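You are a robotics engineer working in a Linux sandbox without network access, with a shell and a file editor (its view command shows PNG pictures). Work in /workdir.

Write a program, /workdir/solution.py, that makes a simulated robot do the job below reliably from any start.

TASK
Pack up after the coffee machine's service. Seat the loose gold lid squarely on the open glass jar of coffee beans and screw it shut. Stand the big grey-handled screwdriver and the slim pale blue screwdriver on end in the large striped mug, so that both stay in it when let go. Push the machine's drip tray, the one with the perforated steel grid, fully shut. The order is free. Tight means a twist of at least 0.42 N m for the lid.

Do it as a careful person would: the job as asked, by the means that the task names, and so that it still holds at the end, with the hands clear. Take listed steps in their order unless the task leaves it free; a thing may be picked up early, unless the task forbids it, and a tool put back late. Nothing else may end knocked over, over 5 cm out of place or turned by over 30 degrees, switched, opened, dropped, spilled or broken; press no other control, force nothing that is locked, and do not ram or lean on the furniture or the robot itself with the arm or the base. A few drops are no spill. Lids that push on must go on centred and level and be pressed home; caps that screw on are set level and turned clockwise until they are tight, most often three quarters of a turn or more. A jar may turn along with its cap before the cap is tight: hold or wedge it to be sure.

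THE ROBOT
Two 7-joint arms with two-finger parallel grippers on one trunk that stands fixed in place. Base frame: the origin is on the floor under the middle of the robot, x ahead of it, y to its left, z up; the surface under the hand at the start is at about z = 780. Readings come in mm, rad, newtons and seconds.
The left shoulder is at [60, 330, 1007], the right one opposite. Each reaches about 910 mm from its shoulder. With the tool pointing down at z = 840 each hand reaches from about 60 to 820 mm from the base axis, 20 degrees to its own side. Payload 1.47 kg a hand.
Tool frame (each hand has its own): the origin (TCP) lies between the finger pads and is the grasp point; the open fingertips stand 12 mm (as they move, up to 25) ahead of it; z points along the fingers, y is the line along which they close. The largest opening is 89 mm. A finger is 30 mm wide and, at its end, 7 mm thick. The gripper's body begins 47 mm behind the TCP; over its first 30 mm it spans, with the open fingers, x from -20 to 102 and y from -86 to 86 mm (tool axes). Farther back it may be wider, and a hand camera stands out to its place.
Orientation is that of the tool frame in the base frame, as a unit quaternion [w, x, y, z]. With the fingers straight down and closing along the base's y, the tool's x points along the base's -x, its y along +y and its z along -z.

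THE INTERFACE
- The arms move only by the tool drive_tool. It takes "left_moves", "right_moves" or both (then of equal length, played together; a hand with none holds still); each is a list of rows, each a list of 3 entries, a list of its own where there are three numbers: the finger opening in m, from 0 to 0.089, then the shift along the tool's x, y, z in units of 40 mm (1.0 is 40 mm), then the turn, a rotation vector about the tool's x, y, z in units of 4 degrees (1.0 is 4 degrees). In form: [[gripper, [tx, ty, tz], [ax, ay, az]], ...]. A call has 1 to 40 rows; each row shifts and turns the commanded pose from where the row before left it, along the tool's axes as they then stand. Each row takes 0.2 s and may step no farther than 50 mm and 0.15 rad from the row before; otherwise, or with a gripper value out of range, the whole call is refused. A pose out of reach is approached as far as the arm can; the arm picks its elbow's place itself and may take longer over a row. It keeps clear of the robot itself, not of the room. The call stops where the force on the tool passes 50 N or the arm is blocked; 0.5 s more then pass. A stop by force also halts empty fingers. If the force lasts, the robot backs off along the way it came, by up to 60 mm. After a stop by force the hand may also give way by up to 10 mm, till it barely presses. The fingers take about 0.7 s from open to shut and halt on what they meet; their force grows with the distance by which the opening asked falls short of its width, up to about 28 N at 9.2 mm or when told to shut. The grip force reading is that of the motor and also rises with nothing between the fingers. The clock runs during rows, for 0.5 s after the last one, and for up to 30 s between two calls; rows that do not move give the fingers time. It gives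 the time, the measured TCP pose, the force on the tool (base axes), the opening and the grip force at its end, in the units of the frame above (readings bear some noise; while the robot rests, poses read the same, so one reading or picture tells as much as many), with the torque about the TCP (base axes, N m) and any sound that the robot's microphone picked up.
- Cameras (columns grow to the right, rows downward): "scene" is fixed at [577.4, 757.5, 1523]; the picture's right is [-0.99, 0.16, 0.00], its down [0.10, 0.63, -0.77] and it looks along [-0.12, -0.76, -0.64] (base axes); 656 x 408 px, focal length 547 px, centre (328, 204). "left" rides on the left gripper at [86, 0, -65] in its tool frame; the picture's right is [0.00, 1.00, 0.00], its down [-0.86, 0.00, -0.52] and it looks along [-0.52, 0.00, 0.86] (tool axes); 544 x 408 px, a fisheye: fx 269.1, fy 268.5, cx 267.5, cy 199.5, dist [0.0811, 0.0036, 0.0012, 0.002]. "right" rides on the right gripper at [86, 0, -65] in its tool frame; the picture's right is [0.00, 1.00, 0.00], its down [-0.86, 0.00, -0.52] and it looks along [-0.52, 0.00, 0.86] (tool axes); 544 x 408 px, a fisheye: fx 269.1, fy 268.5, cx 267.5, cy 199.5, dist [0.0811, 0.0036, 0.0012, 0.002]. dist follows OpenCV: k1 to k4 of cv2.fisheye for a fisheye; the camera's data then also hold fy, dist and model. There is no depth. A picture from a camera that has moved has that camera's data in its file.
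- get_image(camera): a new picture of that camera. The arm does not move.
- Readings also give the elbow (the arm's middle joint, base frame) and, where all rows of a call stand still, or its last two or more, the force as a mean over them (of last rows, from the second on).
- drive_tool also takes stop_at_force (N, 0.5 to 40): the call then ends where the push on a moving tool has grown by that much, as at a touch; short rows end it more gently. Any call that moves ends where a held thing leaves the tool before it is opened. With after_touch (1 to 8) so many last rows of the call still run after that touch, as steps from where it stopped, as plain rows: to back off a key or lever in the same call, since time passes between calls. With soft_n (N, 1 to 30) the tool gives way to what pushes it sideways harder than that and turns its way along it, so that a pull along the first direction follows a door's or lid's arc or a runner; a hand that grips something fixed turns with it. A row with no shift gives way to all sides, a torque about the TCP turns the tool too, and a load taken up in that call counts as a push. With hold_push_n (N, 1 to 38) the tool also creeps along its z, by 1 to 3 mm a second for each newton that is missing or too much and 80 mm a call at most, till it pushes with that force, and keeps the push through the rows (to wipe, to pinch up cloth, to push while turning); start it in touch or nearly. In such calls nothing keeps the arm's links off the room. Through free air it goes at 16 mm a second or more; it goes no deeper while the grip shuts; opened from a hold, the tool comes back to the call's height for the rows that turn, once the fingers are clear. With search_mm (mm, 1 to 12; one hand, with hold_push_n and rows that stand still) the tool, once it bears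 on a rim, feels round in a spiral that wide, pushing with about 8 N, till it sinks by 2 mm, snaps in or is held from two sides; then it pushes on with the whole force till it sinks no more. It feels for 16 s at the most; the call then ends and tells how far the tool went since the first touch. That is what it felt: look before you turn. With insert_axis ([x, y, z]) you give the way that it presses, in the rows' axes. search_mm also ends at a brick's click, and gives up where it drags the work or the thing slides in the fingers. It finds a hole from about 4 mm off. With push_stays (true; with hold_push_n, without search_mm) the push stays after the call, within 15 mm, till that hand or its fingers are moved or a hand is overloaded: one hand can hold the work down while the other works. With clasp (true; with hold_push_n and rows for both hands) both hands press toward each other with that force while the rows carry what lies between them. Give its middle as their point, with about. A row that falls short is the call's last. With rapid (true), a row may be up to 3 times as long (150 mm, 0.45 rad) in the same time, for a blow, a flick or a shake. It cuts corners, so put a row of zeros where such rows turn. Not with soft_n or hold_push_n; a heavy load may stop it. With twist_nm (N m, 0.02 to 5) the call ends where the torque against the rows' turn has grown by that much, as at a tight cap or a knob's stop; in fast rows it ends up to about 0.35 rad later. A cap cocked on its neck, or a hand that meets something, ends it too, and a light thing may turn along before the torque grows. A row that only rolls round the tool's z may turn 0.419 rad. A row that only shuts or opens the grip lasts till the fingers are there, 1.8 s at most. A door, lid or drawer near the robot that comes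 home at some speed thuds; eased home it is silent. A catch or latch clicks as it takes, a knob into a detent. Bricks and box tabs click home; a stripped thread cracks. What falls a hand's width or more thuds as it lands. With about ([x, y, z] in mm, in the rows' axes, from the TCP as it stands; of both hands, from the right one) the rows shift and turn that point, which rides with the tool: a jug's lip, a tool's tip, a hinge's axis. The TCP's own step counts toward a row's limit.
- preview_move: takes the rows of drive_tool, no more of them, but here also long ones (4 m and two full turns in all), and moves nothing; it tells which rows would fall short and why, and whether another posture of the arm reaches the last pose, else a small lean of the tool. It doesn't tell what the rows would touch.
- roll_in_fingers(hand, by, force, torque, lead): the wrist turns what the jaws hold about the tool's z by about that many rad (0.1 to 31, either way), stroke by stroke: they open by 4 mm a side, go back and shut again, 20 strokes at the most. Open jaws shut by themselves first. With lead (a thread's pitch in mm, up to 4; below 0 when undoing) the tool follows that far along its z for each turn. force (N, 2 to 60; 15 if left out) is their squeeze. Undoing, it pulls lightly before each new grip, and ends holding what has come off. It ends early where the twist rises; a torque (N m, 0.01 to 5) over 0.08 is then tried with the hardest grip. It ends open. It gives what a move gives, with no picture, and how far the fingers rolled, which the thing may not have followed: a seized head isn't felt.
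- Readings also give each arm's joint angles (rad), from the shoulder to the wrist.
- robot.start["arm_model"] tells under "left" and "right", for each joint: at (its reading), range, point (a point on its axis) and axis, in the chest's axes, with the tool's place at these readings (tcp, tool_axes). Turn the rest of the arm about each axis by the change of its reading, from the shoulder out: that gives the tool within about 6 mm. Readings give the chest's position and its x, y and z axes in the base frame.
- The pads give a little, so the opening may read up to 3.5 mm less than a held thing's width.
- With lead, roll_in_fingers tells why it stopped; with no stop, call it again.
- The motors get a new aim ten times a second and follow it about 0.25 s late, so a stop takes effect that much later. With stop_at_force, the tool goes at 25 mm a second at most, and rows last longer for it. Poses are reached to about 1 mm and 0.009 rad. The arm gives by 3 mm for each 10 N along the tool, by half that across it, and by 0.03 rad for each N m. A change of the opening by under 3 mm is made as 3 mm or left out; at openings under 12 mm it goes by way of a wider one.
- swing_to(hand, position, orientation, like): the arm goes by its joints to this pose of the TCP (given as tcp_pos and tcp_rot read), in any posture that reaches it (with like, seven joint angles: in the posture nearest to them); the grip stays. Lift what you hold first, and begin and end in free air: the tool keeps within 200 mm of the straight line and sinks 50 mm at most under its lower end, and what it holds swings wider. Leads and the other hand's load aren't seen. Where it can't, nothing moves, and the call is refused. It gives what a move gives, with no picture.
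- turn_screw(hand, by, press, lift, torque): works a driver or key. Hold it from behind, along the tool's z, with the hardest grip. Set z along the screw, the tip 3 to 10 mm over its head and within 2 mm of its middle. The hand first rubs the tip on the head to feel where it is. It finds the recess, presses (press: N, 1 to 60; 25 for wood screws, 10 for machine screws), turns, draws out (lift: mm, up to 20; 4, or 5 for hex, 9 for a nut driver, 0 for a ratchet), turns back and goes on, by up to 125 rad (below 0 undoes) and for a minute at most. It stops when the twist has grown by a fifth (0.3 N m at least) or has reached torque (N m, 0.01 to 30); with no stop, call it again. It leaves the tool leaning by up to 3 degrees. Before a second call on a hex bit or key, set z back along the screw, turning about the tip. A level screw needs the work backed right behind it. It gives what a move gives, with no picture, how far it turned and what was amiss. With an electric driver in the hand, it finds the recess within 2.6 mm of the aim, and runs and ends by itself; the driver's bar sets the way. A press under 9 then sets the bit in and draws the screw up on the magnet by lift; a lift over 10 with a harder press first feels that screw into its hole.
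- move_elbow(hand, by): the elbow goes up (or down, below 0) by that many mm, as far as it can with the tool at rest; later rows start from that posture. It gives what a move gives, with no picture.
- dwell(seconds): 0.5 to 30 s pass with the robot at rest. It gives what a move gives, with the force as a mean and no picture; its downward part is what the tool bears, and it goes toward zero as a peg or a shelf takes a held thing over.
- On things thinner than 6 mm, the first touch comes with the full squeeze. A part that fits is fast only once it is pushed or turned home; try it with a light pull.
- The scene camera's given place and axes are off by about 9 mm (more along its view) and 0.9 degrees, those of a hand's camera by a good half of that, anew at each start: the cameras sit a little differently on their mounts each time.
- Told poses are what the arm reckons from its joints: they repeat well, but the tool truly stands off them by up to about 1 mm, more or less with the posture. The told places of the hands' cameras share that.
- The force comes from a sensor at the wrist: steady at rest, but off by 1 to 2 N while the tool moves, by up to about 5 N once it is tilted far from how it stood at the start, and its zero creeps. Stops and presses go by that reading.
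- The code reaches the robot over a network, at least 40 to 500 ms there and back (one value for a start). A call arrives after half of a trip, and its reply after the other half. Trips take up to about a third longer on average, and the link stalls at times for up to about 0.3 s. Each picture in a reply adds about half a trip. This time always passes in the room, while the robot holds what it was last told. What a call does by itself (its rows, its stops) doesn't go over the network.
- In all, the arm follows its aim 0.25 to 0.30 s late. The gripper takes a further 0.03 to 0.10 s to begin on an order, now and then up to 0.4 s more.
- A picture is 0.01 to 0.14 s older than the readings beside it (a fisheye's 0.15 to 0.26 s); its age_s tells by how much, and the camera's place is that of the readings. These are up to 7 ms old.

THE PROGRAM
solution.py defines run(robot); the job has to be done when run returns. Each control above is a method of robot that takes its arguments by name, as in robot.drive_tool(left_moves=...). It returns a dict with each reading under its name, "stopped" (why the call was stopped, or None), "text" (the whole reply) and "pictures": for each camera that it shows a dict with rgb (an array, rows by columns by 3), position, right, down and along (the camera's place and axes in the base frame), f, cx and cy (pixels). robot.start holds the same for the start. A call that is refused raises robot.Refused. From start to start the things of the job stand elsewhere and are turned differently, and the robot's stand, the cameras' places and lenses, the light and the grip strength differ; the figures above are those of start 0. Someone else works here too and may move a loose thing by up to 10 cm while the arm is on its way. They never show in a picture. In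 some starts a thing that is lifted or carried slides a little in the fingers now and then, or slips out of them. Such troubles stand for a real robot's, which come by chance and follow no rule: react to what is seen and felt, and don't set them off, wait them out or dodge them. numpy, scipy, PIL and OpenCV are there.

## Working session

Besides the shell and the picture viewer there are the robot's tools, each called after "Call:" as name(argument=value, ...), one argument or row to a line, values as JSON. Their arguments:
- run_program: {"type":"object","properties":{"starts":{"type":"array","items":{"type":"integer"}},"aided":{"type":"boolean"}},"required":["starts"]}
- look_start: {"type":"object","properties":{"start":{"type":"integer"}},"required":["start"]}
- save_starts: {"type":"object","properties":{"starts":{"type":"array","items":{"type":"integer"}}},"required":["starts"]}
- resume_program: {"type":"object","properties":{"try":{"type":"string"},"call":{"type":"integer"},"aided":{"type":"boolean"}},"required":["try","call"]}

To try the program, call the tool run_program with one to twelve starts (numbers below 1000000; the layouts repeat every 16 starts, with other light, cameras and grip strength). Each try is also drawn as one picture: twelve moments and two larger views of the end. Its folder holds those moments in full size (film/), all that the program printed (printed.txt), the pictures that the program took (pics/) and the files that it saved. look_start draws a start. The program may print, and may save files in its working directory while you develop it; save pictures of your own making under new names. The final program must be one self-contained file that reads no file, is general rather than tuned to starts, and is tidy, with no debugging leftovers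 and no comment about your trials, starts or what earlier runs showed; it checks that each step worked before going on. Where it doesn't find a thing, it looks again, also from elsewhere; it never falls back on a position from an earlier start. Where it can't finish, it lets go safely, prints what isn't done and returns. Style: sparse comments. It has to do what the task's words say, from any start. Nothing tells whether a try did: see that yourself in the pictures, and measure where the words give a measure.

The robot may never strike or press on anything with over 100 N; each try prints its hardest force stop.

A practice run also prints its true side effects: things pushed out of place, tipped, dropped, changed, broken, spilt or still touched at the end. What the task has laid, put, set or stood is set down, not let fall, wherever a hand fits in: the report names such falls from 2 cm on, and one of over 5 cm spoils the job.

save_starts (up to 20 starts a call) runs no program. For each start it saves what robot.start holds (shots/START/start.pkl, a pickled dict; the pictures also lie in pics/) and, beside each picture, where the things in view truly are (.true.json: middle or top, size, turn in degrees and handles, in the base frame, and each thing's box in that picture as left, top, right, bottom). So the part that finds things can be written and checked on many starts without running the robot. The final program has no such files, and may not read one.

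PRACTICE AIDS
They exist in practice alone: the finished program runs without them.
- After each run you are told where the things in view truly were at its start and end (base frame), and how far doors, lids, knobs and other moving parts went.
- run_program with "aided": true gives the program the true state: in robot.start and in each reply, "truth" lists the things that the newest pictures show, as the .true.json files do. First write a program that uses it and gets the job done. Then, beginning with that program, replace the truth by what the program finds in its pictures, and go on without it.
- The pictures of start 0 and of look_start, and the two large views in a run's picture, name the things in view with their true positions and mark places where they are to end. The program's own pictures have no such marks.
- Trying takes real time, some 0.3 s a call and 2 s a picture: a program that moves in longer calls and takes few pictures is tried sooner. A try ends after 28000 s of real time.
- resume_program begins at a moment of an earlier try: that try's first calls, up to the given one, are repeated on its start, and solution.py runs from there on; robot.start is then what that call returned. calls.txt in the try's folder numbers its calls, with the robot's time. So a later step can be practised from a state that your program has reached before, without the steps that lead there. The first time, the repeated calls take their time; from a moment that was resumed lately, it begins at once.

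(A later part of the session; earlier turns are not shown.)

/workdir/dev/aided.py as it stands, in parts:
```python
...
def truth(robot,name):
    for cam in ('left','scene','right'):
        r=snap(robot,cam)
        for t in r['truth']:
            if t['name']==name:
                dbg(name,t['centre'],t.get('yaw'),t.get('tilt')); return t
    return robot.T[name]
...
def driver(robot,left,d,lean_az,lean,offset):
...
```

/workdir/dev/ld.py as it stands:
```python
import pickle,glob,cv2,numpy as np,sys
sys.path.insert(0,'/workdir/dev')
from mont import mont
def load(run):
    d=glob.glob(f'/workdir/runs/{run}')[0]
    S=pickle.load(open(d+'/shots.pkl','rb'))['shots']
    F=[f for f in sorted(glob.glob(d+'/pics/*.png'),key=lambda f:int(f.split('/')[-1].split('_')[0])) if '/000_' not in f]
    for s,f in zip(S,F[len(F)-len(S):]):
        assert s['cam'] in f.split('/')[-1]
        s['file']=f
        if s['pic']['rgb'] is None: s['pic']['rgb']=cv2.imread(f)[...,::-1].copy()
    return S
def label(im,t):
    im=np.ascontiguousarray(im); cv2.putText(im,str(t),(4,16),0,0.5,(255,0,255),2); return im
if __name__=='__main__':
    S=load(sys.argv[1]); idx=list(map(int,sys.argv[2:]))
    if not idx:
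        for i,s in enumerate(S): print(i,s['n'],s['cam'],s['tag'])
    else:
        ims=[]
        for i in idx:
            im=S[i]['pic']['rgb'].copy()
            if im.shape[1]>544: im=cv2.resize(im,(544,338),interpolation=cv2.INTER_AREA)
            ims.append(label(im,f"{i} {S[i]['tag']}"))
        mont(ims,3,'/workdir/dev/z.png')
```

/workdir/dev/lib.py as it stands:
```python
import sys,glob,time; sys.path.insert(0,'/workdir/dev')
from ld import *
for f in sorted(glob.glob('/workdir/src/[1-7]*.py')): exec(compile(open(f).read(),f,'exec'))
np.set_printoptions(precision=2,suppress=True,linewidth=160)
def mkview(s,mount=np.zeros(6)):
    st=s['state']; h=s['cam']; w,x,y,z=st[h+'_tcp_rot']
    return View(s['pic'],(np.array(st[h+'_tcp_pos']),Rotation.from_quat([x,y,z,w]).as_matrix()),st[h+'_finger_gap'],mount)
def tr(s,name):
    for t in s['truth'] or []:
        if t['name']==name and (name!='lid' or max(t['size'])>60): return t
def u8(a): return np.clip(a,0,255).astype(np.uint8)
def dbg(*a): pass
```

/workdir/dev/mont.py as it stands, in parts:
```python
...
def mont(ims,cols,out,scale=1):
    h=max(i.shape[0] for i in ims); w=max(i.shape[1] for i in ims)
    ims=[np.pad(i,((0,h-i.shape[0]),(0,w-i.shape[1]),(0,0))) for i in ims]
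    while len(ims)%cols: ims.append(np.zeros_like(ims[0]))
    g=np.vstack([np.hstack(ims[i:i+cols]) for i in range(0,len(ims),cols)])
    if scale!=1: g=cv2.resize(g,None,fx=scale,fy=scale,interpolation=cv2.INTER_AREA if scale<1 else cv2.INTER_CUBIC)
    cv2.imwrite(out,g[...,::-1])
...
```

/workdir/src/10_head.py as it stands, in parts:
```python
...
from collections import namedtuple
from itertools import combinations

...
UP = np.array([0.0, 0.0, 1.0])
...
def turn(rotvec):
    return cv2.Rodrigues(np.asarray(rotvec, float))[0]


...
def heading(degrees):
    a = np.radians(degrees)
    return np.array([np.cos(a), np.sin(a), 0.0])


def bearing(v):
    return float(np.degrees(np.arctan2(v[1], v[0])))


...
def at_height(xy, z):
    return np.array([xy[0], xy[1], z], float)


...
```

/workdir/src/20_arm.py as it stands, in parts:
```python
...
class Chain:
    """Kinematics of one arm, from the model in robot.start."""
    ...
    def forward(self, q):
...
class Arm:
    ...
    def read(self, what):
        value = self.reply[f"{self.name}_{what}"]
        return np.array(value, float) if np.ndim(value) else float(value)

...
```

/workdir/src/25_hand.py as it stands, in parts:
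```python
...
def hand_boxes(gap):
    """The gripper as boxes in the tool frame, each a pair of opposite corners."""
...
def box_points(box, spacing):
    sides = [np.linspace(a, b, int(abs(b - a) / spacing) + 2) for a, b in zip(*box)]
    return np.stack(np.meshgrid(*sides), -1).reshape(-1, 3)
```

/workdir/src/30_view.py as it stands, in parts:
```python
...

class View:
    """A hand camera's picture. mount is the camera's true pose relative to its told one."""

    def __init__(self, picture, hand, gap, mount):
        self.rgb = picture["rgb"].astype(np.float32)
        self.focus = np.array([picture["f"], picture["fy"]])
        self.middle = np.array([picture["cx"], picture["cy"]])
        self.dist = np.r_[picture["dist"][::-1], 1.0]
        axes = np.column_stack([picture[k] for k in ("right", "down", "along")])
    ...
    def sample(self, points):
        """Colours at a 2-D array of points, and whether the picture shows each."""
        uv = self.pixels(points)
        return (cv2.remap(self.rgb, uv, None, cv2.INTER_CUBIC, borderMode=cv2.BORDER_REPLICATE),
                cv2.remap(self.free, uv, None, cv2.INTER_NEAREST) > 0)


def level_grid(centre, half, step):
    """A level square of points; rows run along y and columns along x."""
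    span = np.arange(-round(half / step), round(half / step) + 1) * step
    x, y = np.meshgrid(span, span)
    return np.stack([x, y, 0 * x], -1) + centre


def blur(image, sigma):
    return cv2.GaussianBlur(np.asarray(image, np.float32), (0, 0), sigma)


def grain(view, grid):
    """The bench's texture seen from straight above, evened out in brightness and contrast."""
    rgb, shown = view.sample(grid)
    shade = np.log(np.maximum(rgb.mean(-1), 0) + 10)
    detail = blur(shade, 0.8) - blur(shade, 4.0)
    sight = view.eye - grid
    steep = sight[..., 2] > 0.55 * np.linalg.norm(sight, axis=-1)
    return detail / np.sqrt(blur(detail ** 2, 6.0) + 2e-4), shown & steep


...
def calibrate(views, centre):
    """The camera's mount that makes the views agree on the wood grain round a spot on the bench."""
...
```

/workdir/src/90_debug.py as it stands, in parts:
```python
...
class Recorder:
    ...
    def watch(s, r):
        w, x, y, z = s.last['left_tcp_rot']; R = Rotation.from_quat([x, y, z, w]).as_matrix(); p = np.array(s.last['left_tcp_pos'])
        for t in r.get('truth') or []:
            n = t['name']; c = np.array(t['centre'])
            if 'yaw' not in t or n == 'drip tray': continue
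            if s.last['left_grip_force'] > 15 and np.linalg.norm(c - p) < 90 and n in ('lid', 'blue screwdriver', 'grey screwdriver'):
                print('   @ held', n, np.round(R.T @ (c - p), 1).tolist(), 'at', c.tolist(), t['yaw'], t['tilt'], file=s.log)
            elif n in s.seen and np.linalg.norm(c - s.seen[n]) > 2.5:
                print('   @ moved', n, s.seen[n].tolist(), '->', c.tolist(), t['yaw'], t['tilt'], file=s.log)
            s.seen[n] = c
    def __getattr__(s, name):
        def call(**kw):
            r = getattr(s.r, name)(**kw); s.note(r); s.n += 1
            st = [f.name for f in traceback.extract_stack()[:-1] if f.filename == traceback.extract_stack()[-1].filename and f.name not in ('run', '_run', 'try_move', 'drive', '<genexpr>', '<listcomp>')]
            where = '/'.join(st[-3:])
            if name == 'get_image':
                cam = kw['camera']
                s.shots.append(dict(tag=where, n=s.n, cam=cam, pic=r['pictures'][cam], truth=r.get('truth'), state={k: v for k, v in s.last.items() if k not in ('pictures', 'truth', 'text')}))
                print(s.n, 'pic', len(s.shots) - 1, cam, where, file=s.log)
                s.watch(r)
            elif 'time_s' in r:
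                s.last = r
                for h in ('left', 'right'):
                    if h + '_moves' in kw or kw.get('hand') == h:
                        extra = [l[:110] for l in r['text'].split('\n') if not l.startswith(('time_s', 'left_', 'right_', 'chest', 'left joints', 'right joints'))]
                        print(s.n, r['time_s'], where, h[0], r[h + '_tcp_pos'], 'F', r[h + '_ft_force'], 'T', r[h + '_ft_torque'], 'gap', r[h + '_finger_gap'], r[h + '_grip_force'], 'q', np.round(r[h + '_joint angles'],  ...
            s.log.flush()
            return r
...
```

```bash
cd /workdir && python3 - <<'E'
s=open('src/90_debug.py').read()
s=s.replace("if 'yaw' not in t or n == 'drip tray': continue","if n not in ('lid', 'blue screwdriver', 'grey screwdriver', 'bean jar', 'striped mug'): continue")
open('src/90_debug.py','w').write(s)
E
for s in 4 7 8 9 12 13 14 15; do grep -E 'OFF|lid/feel l' runs/011_start$s/log.txt | sed -E 's/^[0-9]+ [0-9.]+ lid.feel l \[[0-9.]+, [0-9.]+, ([0-9.]+)\].*/\1/; s/ +# //' | tr '\n' ' '; echo; done
ls runs/011_start8/film; cat > dev/t.py <<'E'
from lib import *
import re
for s in (4,8,12,13):
    d=pickle.load(open(f'/workdir/shots/{s}/start.pkl','rb')); ch=Chain(d,'right')
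    l=[x for x in open(f'/workdir/runs/011_start{s}/log.txt') if 'leant' in x][0]
    q=np.array(eval(re.search(r' q (\[.*?\])',l).group(1))); p,R,pts,ax=ch.forward(q); print(s,p,pts[3],pts[4],pts[6],R[:,2])
f=sorted(glob.glob('/workdir/runs/011_start8/film/*.png'))[-1]; a=cv2.imread(f)[...,::-1]
b=cv2.imread('/workdir/runs/011_start8/film.png')[...,::-1]; print(a.shape,b.shape)
mont([b[-520:]],1,'/workdir/dev/z.png')
E
cd dev; python3 t.py
```

```text
799.7 OFF 5 918.5 OFF 4 918.3 OFF 3 918.4 OFF 2 918.4 OFF 0 909.8 
800.1 OFF 5 917.5 OFF 4 917.2 OFF 3 917.1 OFF 2 915.7 OFF 0 910.5 
801.1 OFF 5 917.8 OFF 4 918.0 OFF 3 917.6 OFF 2 918.2 OFF 0 909.1 
800.3 OFF 5 918.0 OFF 4 918.2 OFF 3 918.2 OFF 2 917.6 OFF 0 909.7 
800.9 OFF 5 918.9 OFF 4 918.7 OFF 3 918.5 OFF 2 918.2 OFF 0 917.9 
800.6 OFF 5 918.8 OFF 4 918.7 OFF 3 918.4 OFF 2 918.3 OFF 0 909.9 
800.7 OFF 5 918.6 OFF 4 918.7 OFF 3 918.5 OFF 2 910.0 
800.5 OFF 5 918.8 OFF 4 918.3 OFF 3 917.7 OFF 2 917.2 OFF 0 910.0 
00_0s.png
01_6s.png
02_19s.png
03_26s.png
04_34s.png
05_47s.png
06_60s.png
07_71s.png
08_77s.png
09_83s.png
10_96s.png
11_96s.png
4 [ 361.13  -91.74 1041.55] [ -32.03 -417.76 1276.09] [ 280.26 -306.29 1160.48] [ 353.45 -231.2  1095.7 ] [ 0.05  0.93 -0.36]
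8 [ 326.55 -111.5  1047.17] [ -66.28 -410.87 1264.34] [ 260.04 -287.71 1223.79] [ 332.3  -216.3  1154.05] [-0.04  0.7  -0.71]
12 [ 338.35  -77.99 1044.62] [ -13.83 -470.1  1258.77] [ 277.72 -299.63 1162.44] [ 345.69 -215.73 1103.04] [-0.05  0.92 -0.39]
13 [ 338.38  -78.31 1044.68] [ -13.69 -470.39 1259.01] [ 277.69 -299.9  1162.59] [ 345.69 -216.   1103.21] [-0.05  0.92 -0.39]
(400, 640, 3) (1000, 1280, 3)
```

View /workdir/dev/z.png

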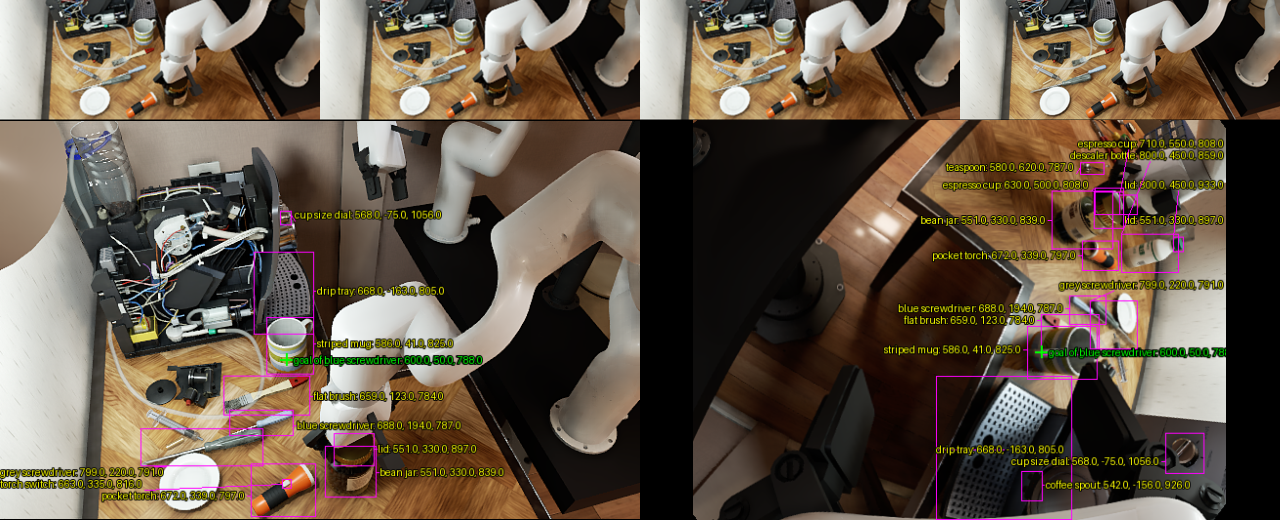

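```bash
cd /workdir && cat > dev/t.py <<'E'
from lib import *
ims=[]
S=load('011_start9'); v=mkview(S[0])
def tile(z,c,half,step):
    g=level_grid(np.array([c[0],c[1],z]),half,step); im=u8(255*(np.maximum(v.sample(g)[0],0)/255)**0.55)
    for x in range(-200,900,100):
        k=int((x-g[0,0,0])/step)
        if 0<=k<len(g): im[::4,k]=(0,255,0); cv2.putText(im,str(x),(k,12),0,0.4,(255,255,0),1)
    for y in range(-800,900,100):
        k=int((y-g[0,0,1])/step)
        if 0<=k<len(g): im[k,::4]=(0,255,0); cv2.putText(im,str(y),(0,k),0,0.4,(255,255,0),1)
    return im
ims=[tile(0.,(250,-300),500,2),tile(780.,(400,-250),300,1.2),u8(255*(v.rgb/255)**0.55)]
for s in (3,13,10):
    d=pickle.load(open(f'/workdir/shots/{s}/start.pkl','rb')); ims.append(u8(255*(d['pictures']['scene']['rgb']/255)**0.7)[:,112:])
mont(ims,3,'/workdir/dev/z.png')
E
cd dev; python3 t.py
```

```text
(no output)
```

View /workdir/dev/z.png

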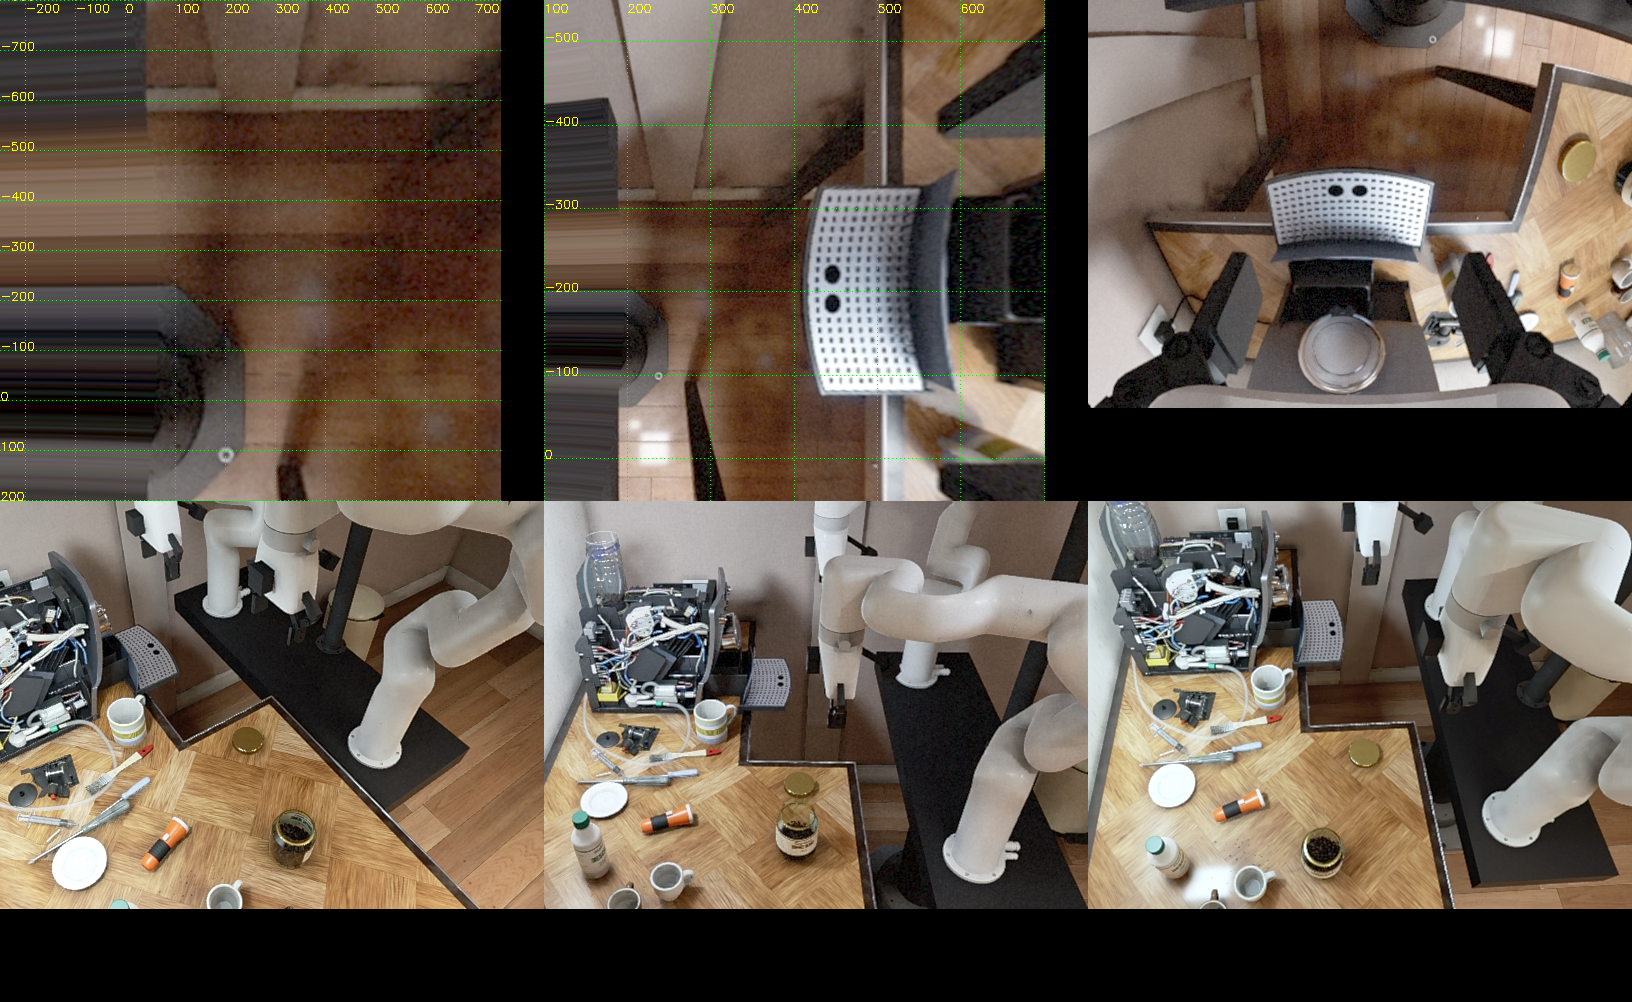

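```bash
cd /workdir && cat > dev/calib_all.py <<'E'
from lib import *
import os
M=pickle.load(open('/workdir/dev/mounts.pkl','rb'))
for d in sorted(glob.glob('/workdir/runs/01[01]_*')):
    run=os.path.basename(d)
    if run in M: continue
    S=load(run); V=[mkview(s) for s in S if 'survey' in s['tag']]
    r=calibrate(V,np.array([480,260,780.])); print(run,r); M[run]=r[0]
pickle.dump(M,open('/workdir/dev/mounts.pkl','wb'))
E
cat > dev/t.py <<'E'
from lib import *
M=pickle.load(open('/workdir/dev/mounts.pkl','rb'))
acc={'blue':[],'grey':[]}; mugs=[]
for run in M:
    S=load(run); sp=[s for s in S if 'spot' in s['tag']]
    if len(sp)<4: continue
    out=[run]
    for n,ss,L,z in (('blue',sp[:2],130,787.3),('grey',sp[2:],219,790.5)):
        for s in ss:
            t=tr(s,n+' screwdriver'); 
            if t is None: continue
            v=mkview(s,M[run]); u=-heading(t['yaw']); w=np.cross(UP,u); c=at_height(t['centre'],z)-u*L/2
            a,b=np.meshgrid(np.arange(-20,240,0.25),np.arange(-25,25,0.25))
            im=np.maximum(v.sample(c+a[...,None]*u+b[...,None]*w)[0],0)
            if s is ss[1]: acc[n].append(im)
            l=np.log(im[80:120,120:320].reshape(-1,3)+12); out+=[n,np.median(np.c_[l.mean(1),l[:,1]-.58*l[:,0]-.42*l[:,2],l[:,0]-l[:,2]],0)]
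    print(*out)
    s=S[5]; t=tr(s,'striped mug'); v=mkview(s,M[run]); c=np.array(t['centre'])-16.5*heading(t['yaw'])
    az=bearing(v.eye-c); a,z=np.meshgrid(np.radians(az+np.arange(-80,80,1.)),np.arange(100,-5,-0.5))
    mugs.append(u8(v.sample(np.dstack([c[0]+40*np.cos(a),c[1]+40*np.sin(a),780+z]))[0]))
ims=[]
for n in acc:
    im=u8(np.mean(acc[n],0))
    for x in range(0,240,10): im[:8 if x%50 else 20,int((x+20)*4)]=(255,0,255)
    for y in range(-20,21,5): im[int((y+25)*4),::10]=(255,0,255)
    ims.append(im)
m=np.hstack(mugs[:6]); m[::20,::6]=(255,0,255); ims.append(m)
S=load('011_start9'); v=mkview(S[1]); g=level_grid(np.array([460,-200,814.]),130,0.5); im=u8(v.sample(g)[0]); im[20::40,20::40]=(255,0,255)
v=mkview(S[2]); im2=u8(v.sample(g+[115,0,0])[0]); im2[20::40,20::40]=(255,0,255)
cv2.imwrite('/workdir/dev/z.png',np.vstack([np.pad(i,((0,0),(0,1042-i.shape[1]),(0,0))) for i in ims+[np.hstack([im,im2])]])[...,::-1])
E
cd dev; python3 calib_all.py; python3 t.py
```

```text
011_start12 (array([ 7.76, -3.08,  1.16, -5.28,  3.11,  1.27]), 775)
011_start13 (array([-0.44,  4.04,  3.52,  0.94, -1.18, -5.  ]), 806)
011_start14 (array([  0.09,   1.91, -18.42,  -0.07,  -0.54,   0.08]), 845)
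011_start15 (array([ 1.89,  1.5 ,  1.51, -2.65,  4.8 ,  1.02]), 773)
011_start4 (array([-2.56, -0.49, -0.92, -2.6 ,  0.86,  2.63]), 721)
011_start7 (array([-1.7 , -2.88,  2.08, -0.8 ,  0.18, -0.5 ]), 741)
011_start8 (array([-7.34,  3.43, -1.02, -1.61,  4.63, -0.39]), 723)
011_start9 (array([ 5.32, -1.57, -2.08, -3.38, -1.53, -1.95]), 755)
008_start0 blue [ 5.26  0.01 -0.1 ] blue [ 5.31  0.01 -0.12] grey [ 4.93  0.04 -0.05] grey [ 4.58  0.05 -0.05]
010_start1 blue [ 5.37  0.02 -0.14] blue [ 5.37  0.02 -0.15] grey [ 4.98  0.04 -0.05] grey [ 4.64  0.06 -0.05]
010_start2 blue [ 5.28  0.02 -0.15] blue [ 5.26  0.02 -0.16] grey [ 4.95  0.04 -0.05] grey [ 4.57  0.05 -0.04]
010_start3 blue [ 5.3   0.02 -0.14] blue [ 5.32  0.03 -0.15] grey [ 4.98  0.05 -0.06] grey [ 4.58  0.06 -0.05]
010_start5 blue [ 5.35  0.02 -0.13] blue [ 5.32  0.02 -0.14] grey [ 4.91  0.06 -0.06] grey [ 4.69  0.07 -0.02]
010_start10 blue [ 5.2   0.03 -0.14] blue [ 5.26  0.02 -0.12] grey [ 4.9   0.06 -0.03] grey [ 4.47  0.07 -0.  ]
011_start14 blue [ 5.39  0.01 -0.15] blue [ 5.34  0.01 -0.16] grey [ 5.05  0.03 -0.08] grey [ 4.54  0.04 -0.08]
011_start15 blue [ 5.42  0.01 -0.13] blue [ 5.39  0.01 -0.14] grey [ 4.93  0.04 -0.06] grey [ 4.44  0.05 -0.05]
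011_start7 blue [ 5.45  0.01 -0.12] blue [ 5.41  0.01 -0.1 ] grey [ 4.93  0.03 -0.03] grey [ 4.61  0.04 -0.01]
011_start9 blue [ 5.32  0.02 -0.18] blue [ 5.31  0.02 -0.19] grey [ 4.97  0.04 -0.11] grey [ 4.52  0.05 -0.09]
```

View /workdir/dev/z.png

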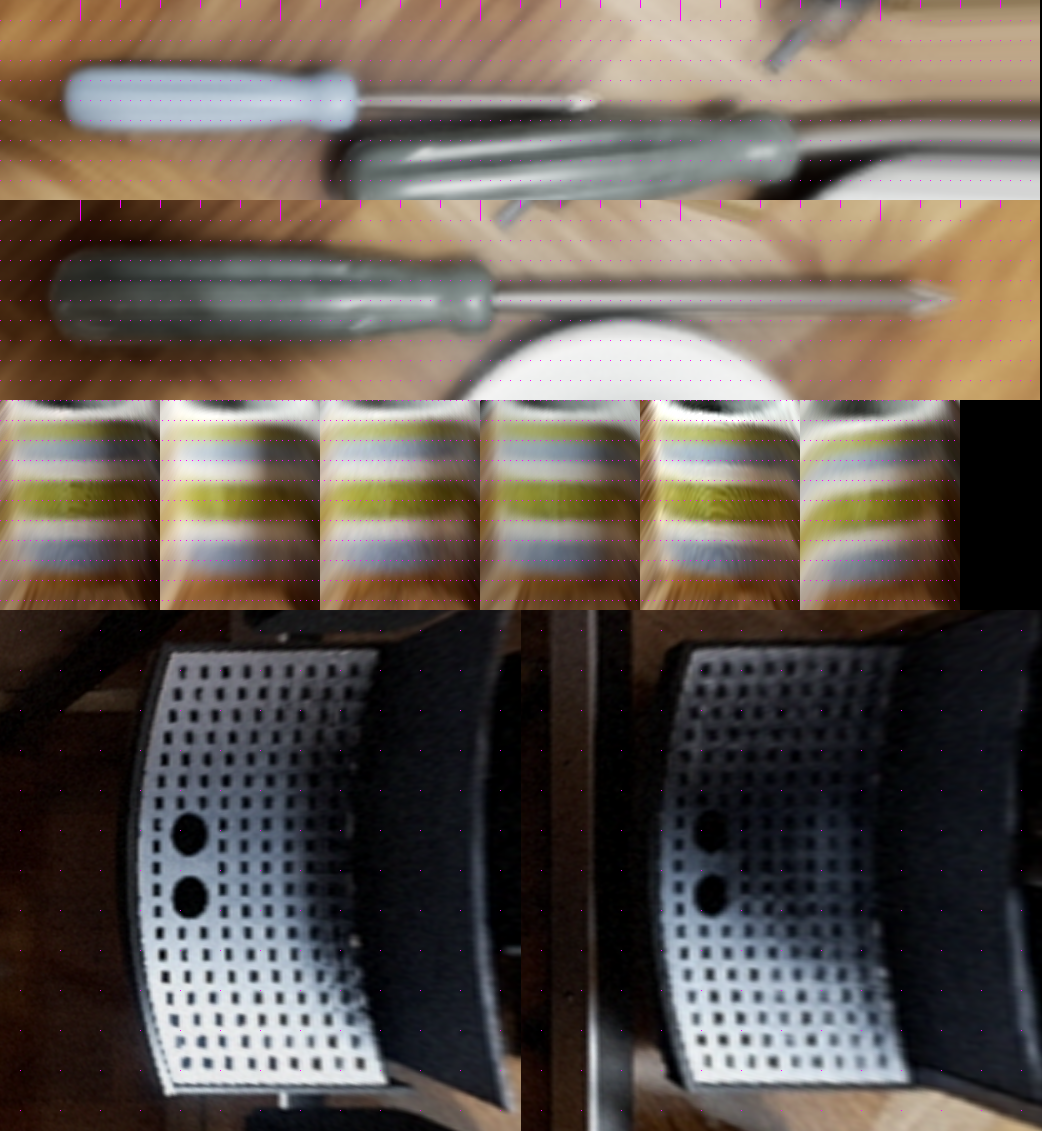

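```bash
cd /workdir && python3 - <<'E'
s=open('src/30_view.py').read()
a=s.index('class View'); b=s.index('def level_grid')
s=s[:a]+'''LIGHT, YELLOW, WARM = range(3)
TONES = np.array([[1 / 3, 1 / 3, 1 / 3], [-0.58, 1.0, -0.42], [1.0, 0.0, -1.0]], np.float32)


class View:
    """A hand camera's picture as three tones; wood and grey things both have no yellow.

    A mount is the camera's true pose against its told one: mm, then turns in 1/500 rad.
    """

    def __init__(self, picture, hand, gap, mount):
        self.tones = np.log(blur(picture["rgb"], 0.5) + 12) @ TONES.T
        self.focus = np.float32([picture["f"], picture["fy"]])
        self.middle = np.float32([picture["cx"], picture["cy"]])
        self.dist = np.r_[picture["dist"][::-1], 1.0].astype(np.float32)
        axes = np.column_stack([picture[k] for k in ("right", "down", "along")])
        self.told = np.array(picture["position"], float), Rotation.from_matrix(axes).as_matrix()
        self.hand, self.gap = hand, gap
        self.remount(mount)

    def pose(self, mount):
        return self.told[0] + self.told[1] @ mount[:3], self.told[1] @ turn(mount[3:] / 500)

    def remount(self, mount):
        self.eye, self.axes = self.pose(mount)
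        self.free = np.pad(np.ones(np.array(self.tones.shape[:2]) - 6, np.uint8), 3)
        for box in hand_boxes(self.gap)[:9]:
            self.hide(box_points(box, 15.0) @ self.hand[1].T + self.hand[0])

    def hide(self, points):
        cv2.fillConvexPoly(self.free, cv2.convexHull(self.pixels(points).astype(np.int32)), 0)

    def pixels(self, points):
        c = ((points - self.eye) @ self.axes).astype(np.float32)
        off = np.hypot(c[..., 0], c[..., 1]) + 1e-6
        angle = np.minimum(np.arctan2(off, c[..., 2]), 1.5)
        scale = angle * np.polyval(self.dist, angle ** 2) / off
        return self.middle + self.focus * c[..., :2] * scale[..., None]

    def sample(self, points):
        """The tones at a 2-D array of points, and whether the picture shows each."""
        uv = self.pixels(points)
        return (cv2.remap(self.tones, uv, None, cv2.INTER_LINEAR, borderMode=cv2.BORDER_REPLICATE),
                cv2.remap(self.free, uv, None, cv2.INTER_NEAREST) > 0)


'''+s[b:]
s=s.replace('''    rgb, shown = view.sample(grid)
    shade = np.log(np.maximum(rgb.mean(-1), 0) + 10)
    detail = blur(shade, 0.8) - blur(shade, 4.0)
''','''    tones, shown = view.sample(grid)
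    detail = blur(tones[..., LIGHT], 0.7) - blur(tones[..., LIGHT], 4.0)
''')
open('src/30_view.py','w').write(s)
E
cat > src/40_things.py <<'E'
# ---------------------------------------------------------------- what the things look like

LID_RADIUS, LID_HEIGHT = 35.3, 15.0
JAR_RADIUS, JAR_HEIGHT, RING_RADIUS, RING_HEIGHT = 42.0, 118.0, 33.4, 103.5
MUG_RADIUS, MUG_HEIGHT, MUG_FLOOR = 40.0, 91.0, 5.0
GRID_HEIGHT = 34.0

# profile: (distance from the butt, radius) along the handle
Driver = namedtuple("Driver", "name length shaft profile")
BLUE = Driver("blue screwdriver", 130.0, 1.9, np.array([(3, 7.0), (8, 7.7), (42, 7.7), (56, 6.3), (64, 7.0), (69, 6.0)]))
GREY = Driver("grey screwdriver", 219.0, 4.0, np.array([(4, 10.5), (12, 11.7), (55, 11.5), (88, 7.5), (96, 8.2), (103, 7.0)]))


def ramp(value, low, high):
    return np.clip((value - low) / (high - low), 0.0, 1.0)


def circle(radius, count, height=0.0, span=360.0):
    angles = np.radians((np.arange(count) + 0.5) * span / count - span / 2)
    return np.column_stack([radius * np.cos(angles), radius * np.sin(angles), np.full(count, height)])


def units(vectors):
    return vectors / np.linalg.norm(vectors, axis=-1, keepdims=True)


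def placed(points, origins, xs, zs=UP):
    """Points given in a thing's own axes, for many poses of the thing."""
    ys = units(np.cross(zs, xs))
    return origins[:, None] + points @ np.stack([xs, ys, np.cross(xs, ys)], 1)


def golden(tones):
    return np.maximum(ramp(tones[..., YELLOW], 0.03, 0.11), 0.7 * ramp(tones[..., LIGHT], 5.46, 5.54))


def neutral(tones):
    return ramp(tones[..., WARM], 0.3, 0.05)


def bluish(tones):
    return ramp(tones[..., WARM], 0.0, -0.09)


def light(tones):
    return tones[..., LIGHT]


def excess(view, tone, here, there):
    """By how much a tone is stronger at some points than at others, and where both are shown."""
    (a, a_shown), (b, b_shown) = view.sample(here), view.sample(there)
    return np.clip(tone(a) - tone(b), -1.0, 1.0), a_shown & b_shown


def edges(view, inside, outside):
    """How sharply the picture changes across an outline."""
    (a, a_shown), (b, b_shown) = view.sample(inside), view.sample(outside)
    change = np.linalg.norm((a - b) * np.float32([1.0, 3.0, 1.2]), axis=-1)
    return np.sqrt(np.minimum(change, 1.0)), a_shown & b_shown


def joined(*signs):
    return tuple(np.hstack(part) for part in zip(*signs))


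# Each of the following takes many poses of a thing and gives evidence for each of them.

def lid_signs(view, tops):
    return excess(view, golden, tops[:, None] + np.vstack([circle(30, 16), circle(15, 8)]),
                  tops[:, None] + np.vstack([circle(42, 16), circle(47, 8)]))


def lid_outline(view, tops, normals=UP):
    xs = units(np.cross(normals, np.cross(view.eye - tops, normals)))
    return edges(view, *(placed(circle(LID_RADIUS + d, 90), tops, xs, normals) for d in (-0.6, 0.6)))


def jar_signs(view, rings):
    ring = rings[:, None] + circle(RING_RADIUS, 20)
    return joined(*(excess(view, golden, ring, rings[:, None] + circle(RING_RADIUS + d, 20)) for d in (-7, 7)))


def jar_outline(view, rings):
    """The gold ring under the jar's thread is a wire 4 mm thick: it has two edges."""
    wire = rings[:, None] + circle(RING_RADIUS, 72)
    across = units(np.cross(np.cross(UP, circle(1, 72)), wire - view.eye))
    return joined(*(edges(view, wire + side * 1.4 * across, wire + side * 2.6 * across) for side in (-1, 1)))


def mug_signs(view, rims):
    """A pale mouth, and on the side that faces the camera a yellow band between pale ones."""
    xs = units((view.eye - rims) * [1, 1, 0] + 1e-6)
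    band, above, below = (placed(circle(MUG_RADIUS, 6, z - MUG_HEIGHT, 110), rims, xs) for z in (51, 70, 30))
    stripes, shown = joined(excess(view, golden, band, above), excess(view, golden, band, below))
    facing = np.linalg.norm((view.eye - rims)[:, :2], axis=1) > MUG_RADIUS + 0.25 * (view.eye - rims)[:, 2]
    mouth = rims[:, None] + circle(33, 10)
    pale, pale_shown = view.sample(mouth)
    return joined((stripes, shown & facing[:, None]), (neutral(pale) * ramp(light(pale), 3.8, 4.4) - 0.3, pale_shown),
                  mug_lip(view, rims))


def mug_lip(view, rims):
    lip, outside = rims[:, None] + circle(37, 12), rims[:, None] + circle(46, 12)
    return excess(view, lambda tones: neutral(tones) * ramp(light(tones), 4.3, 5.1), lip, outside)


def mug_outline(view, rims):
    return edges(view, *(rims[:, None] + circle(MUG_RADIUS + d, 72) for d in (-1.0, 1.0)))


def along_driver(view, butts, axes, places, offsets):
    """Points down a screwdriver, set off from its axis square to the line of sight."""
    across = units(np.cross(axes, butts - view.eye))
    return butts[:, None] + places[:, None] * axes[:, None] + offsets[:, None] * across[:, None]


def driver_signs(driver, view, butts, axes):
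    neck = driver.profile[-1, 0]
    handle, shaft = np.linspace(6, neck - 5, 7), np.linspace(neck + 10, driver.length - 8, 4)
    radii, signs = np.interp(handle, *driver.profile.T), []
    tone = bluish if driver is BLUE else neutral

    def points(places, offsets):
        return along_driver(view, butts, axes, places, offsets + 0 * places)
    for side in (-1, 1):
        signs.append(excess(view, tone, points(handle, side * 0.45 * radii), points(handle, side * (radii + 5))))
        signs.append(excess(view, neutral, points(shaft, 0), points(shaft, side * (driver.shaft + 4))))
    signs.append(excess(view, tone, points(np.full(3, 7.0), 0), points(np.array([-12.0, -17.0, -22.0]), 0)))
    return joined(*signs)


def driver_outline(driver, view, butts, axes):
    neck = driver.profile[-1, 0]
    handle, shaft = np.linspace(4, neck - 1, 30), np.linspace(neck + 3, driver.length - 10, 20)
    places, radii = np.r_[handle, shaft], np.r_[np.interp(handle, *driver.profile.T), 0 * shaft + driver.shaft]
    signs = [edges(view, *(along_driver(view, butts, axes, places, side * (radii + d)) for d in (-0.7, 0.7)))
             for side in (-1, 1)]
    return joined(*signs)


def tray_signs(view, fronts, axes):
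    """The steel grid: two big dark holes behind the middle of its bowed front."""
    holes = np.repeat([(29.0, -15.5, 0), (29.0, 15.5, 0)], 8, axis=0)
    rings = np.tile(circle(1, 8), (2, 1))
    y, x = np.linspace(-95, 95, 8), np.array([35.0, 55.0, 75.0, 95.0])
    bow = np.column_stack([4 + 16 * (y / 108) ** 2, y, 0 * y])
    sides = np.column_stack([np.r_[x, x], np.repeat([-1.0, 1.0], 4), np.zeros(8)])
    steel = np.vstack([holes + 13 * rings, bow + [4, 0, 0], sides * [1, 104, 1]])
    dark = np.vstack([holes + 5 * rings, bow - [5, 0, 0], sides * [1, 112, 1]])
    return excess(view, light, placed(steel, fronts, axes), placed(dark, fronts, axes))


# ---------------------------------------------------------------- finding them

def lattice(*axes):
    return np.stack(np.meshgrid(*axes), -1).reshape(-1, len(axes))


def scorer(views, signs, least=0.6):
    """Mean evidence over the views for each pose, less where little of the thing is shown."""
    def score(poses):
        found = [signs(view, poses) for view in views]
        values, shown = joined(*found)
        floor = least * found[0][1].shape[1] * np.sqrt(len(views))
        return (values * shown).sum(1) / np.maximum(shown.sum(1), floor)
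    return lambda poses: np.concatenate([score(poses[k:k + 8000]) for k in range(0, len(poses), 8000)])


def climb(score, start, steps):
    """The best pose on ever finer lattices round the start, and its score."""
    moves = lattice(*(np.arange(-2, 3) * step if step else [0.0] for step in steps))
    for scale in (1.0, 0.6, 0.3, 0.12):
        poses = start + scale * moves
        scores = score(poses)
        start = poses[np.argmax(scores)]
    return start, float(scores.max())


def search(score, centre, reach, step, headings=None):
    """The best pose (x, y, z, and a heading if any) within reach of the centre, and its score."""
    span = np.arange(-reach, reach + 1, step)
    axes = [centre[0] + span, centre[1] + span, [centre[2]]]
    steps = [step / 2, step / 2, 0]
    if headings is not None:
        axes.append(headings)
        steps.append((headings[1] - headings[0]) / 2)
    poses = lattice(*axes)
    return max((climb(score, pose, steps) for pose in poses[np.argsort(-score(poses))[:6]]), key=lambda fit: fit[1])


def level(signs):
    """Evidence for a long thing that lies level, from poses (x, y, z, heading)."""
    def lying(view, poses):
        angles = np.radians(poses[:, 3])
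        return signs(view, poses[:, :3], np.column_stack([np.cos(angles), np.sin(angles), 0 * angles]))
    return lying


E
sed -i 's/^from itertools import combinations/from functools import partial\nfrom itertools import combinations/' src/10_head.py
cat > dev/t.py <<'E'
from lib import *
M=pickle.load(open('/workdir/dev/mounts.pkl','rb'))
def second(score,c,reach,step,truth,excl,h=None):
    def sc(p): return score(p)-9*(np.hypot(p[:,0]-truth[0],p[:,1]-truth[1])<excl)
    return search(sc,c,reach,step,h)
for run in M:
    S=load(run); V=[mkview(s,M[run]) for s in S if 'survey' in s['tag']]
    T={}
    for s in S[3:7]:
        for n in ('lid','bean jar','striped mug'):
            if tr(s,n): T[n]=tr(s,n)
    out=[run[4:]]; t0=time.process_time()
    for n,f,z,step in (('lid',lid_signs,795,6),('bean jar',jar_signs,883.5,3),('striped mug',mug_signs,871,6)):
        c=np.array(T[n]['centre']); 
        if 'mug' in n: c=c-16.5*heading(T[n]['yaw'])
        sc=scorer(V,f); p,v=search(sc,np.array([520,220,z]),330,step); p2,v2=second(sc,np.array([520,220,z]),330,step,c,25)
        out+=['|',(p-c)[:2].round(1),round(v,2),round(v2,2)]
    for i,dx in ((0,0),(1,0),(2,115)):
        t=tr(S[0],'drip tray'); c=np.array(t['handles'][0])+[dx,0,0]
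        sc=scorer([mkview(S[i])],level(tray_signs)); a=(np.array([430,-180,814.]),200,5,np.arange(-18,19,6.))
        p,v=search(sc,*a); p2,v2=second(sc,*a[:3],c,20,a[3]); out+=['|',np.r_[(p[:2]-c[:2]),p[3]].round(0),round(v,2),round(v2,2)]
    print(*out,round(time.process_time()-t0))
E
cd dev; python3 t.py
```

```text
start0 | [1.1 2.4] 0.97 0.41 | [ 0.2 -0.5] 0.8 0.29 | [-0.3  0.2] 0.85 0.39 | [-3. -2.  2.] 1.0 0.55 | [-2. -2.  1.] 0.97 0.66 | [-6.  0. -1.] 0.85 0.63 6
start1 | [0.  2.9] 0.99 0.42 | [-0.7  0.6] 0.56 0.31 | [-0.8 -0.6] 0.83 0.38 | [-7.  0.  1.] 1.0 0.53 | [-7.  0.  1.] 1.0 0.65 | [-9.  0. -1.] 0.89 0.59 5
start2 | [0.8 1.3] 0.98 0.44 | [-0.7  0.1] 0.77 0.19 | [ 1.4 -0.4] 0.85 0.39 | [-5.  2.  2.] 1.0 0.51 | [-6.  1.  2.] 0.96 0.57 | [-10.   0.   2.] 0.78 0.52 5
start3 | [1.  3.8] 0.97 0.36 | [-0.6 -0.7] 0.63 0.16 | [0.2 1.1] 0.83 0.35 | [-1. -2.  1.] 0.97 0.52 | [-3. -4.  2.] 0.94 0.59 | [-2. -1. -0.] 0.93 0.52 5
start5 | [0.2 1.3] 0.98 0.4 | [-1.2 -1.9] 0.76 0.25 | [-2.  1.] 0.86 0.4 | [-9.  8.  0.] 0.94 0.58 | [-7.  7.  1.] 0.9 0.67 | [-6.  8. -0.] 0.93 0.59 5
start6 | [-1.3  1.3] 0.97 0.47 | [-0.6 -1.1] 0.7 0.2 | [ 0.7 -1.8] 0.83 0.35 | [-1. -5.  0.] 0.89 0.58 | [ 2. -6. -2.] 0.82 0.67 | [ 2. -9. -1.] 0.84 0.62 5
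start10 | [1.6 4.2] 0.97 0.38 | [-1.7 -0.7] 0.6 0.26 | [3.5 2.8] 0.84 0.37 | [-5. -2. -1.] 0.87 0.52 | [-1. -2. -1.] 0.85 0.57 | [-0. -3. -1.] 0.82 0.52 6
start12 | [-1.5  3.3] 0.99 0.39 | [-1.4 -0.6] 0.77 0.25 | [-2.5 -0.8] 0.84 0.37 | [-7.  1.  0.] 0.95 0.53 | [-6.  0.  0.] 0.94 0.61 | [-5. -1. -0.] 0.95 0.56 6
start13 | [-1.8  1.1] 0.99 0.5 | [-0.3 -1.5] 0.84 0.35 | [-0.5 -2.1] 0.86 0.35 | [ 4. -2. -0.] 0.98 0.52 | [ 2. -4.  1.] 0.96 0.62 | [ 3. -5.  0.] 0.97 0.59 6
start14 | [-0.6  4.5] 0.98 0.43 | [-1.  1.] 0.78 0.22 | [0.6 0.9] 0.86 0.44 | [-1.  0. -0.] 0.87 0.53 | [-1. -0.  2.] 0.83 0.64 | [ 0. -1.  1.] 0.83 0.55 6
start15 | [-0.6  3.6] 0.97 0.46 | [-1.3  1.4] 0.79 0.21 | [0.9 0.5] 0.84 0.41 | [-12.   3.  -1.] 0.91 0.58 | [-11.   1.   1.] 0.84 0.63 | [-11.   1.  -0.] 0.88 0.55 5
start4 | [0.6 2.1] 0.97 0.44 | [-0.4  0.8] 0.77 0.2 | [-0.5  0.4] 0.85 0.41 | [-8.  2. -0.] 0.92 0.57 | [-5.  1.  0.] 0.96 0.66 | [-4.  1. -1.] 0.98 0.6 5
start7 | [-0.7 -0.2] 0.96 0.38 | [-0.9 -1.5] 0.84 0.2 | [-1.6 -1.9] 0.82 0.33 | [-1. -0. -0.] 0.86 0.56 | [ 3. -2. -1.] 0.83 0.66 | [ 4. -2. -1.] 0.81 0.59 5
start8 | [0.3 0.9] 0.98 0.43 | [ 0.3 -1.1] 0.48 0.18 | [-1.4 -1. ] 0.85 0.39 | [-5.  5.  1.] 0.91 0.5 | [-4.  4.  2.] 0.94 0.61 | [-5.  5. -0.] 0.95 0.53 5
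start9 | [1.5 1.3] 0.99 0.41 | [ 0.9 -2.4] 0.85 0.26 | [ 0.9 -3.1] 0.86 0.4 | [2. 0. 0.] 1.0 0.54 | [-1.  0.  0.] 0.99 0.62 | [ 1. -2. -1.] 0.95 0.56 6
```

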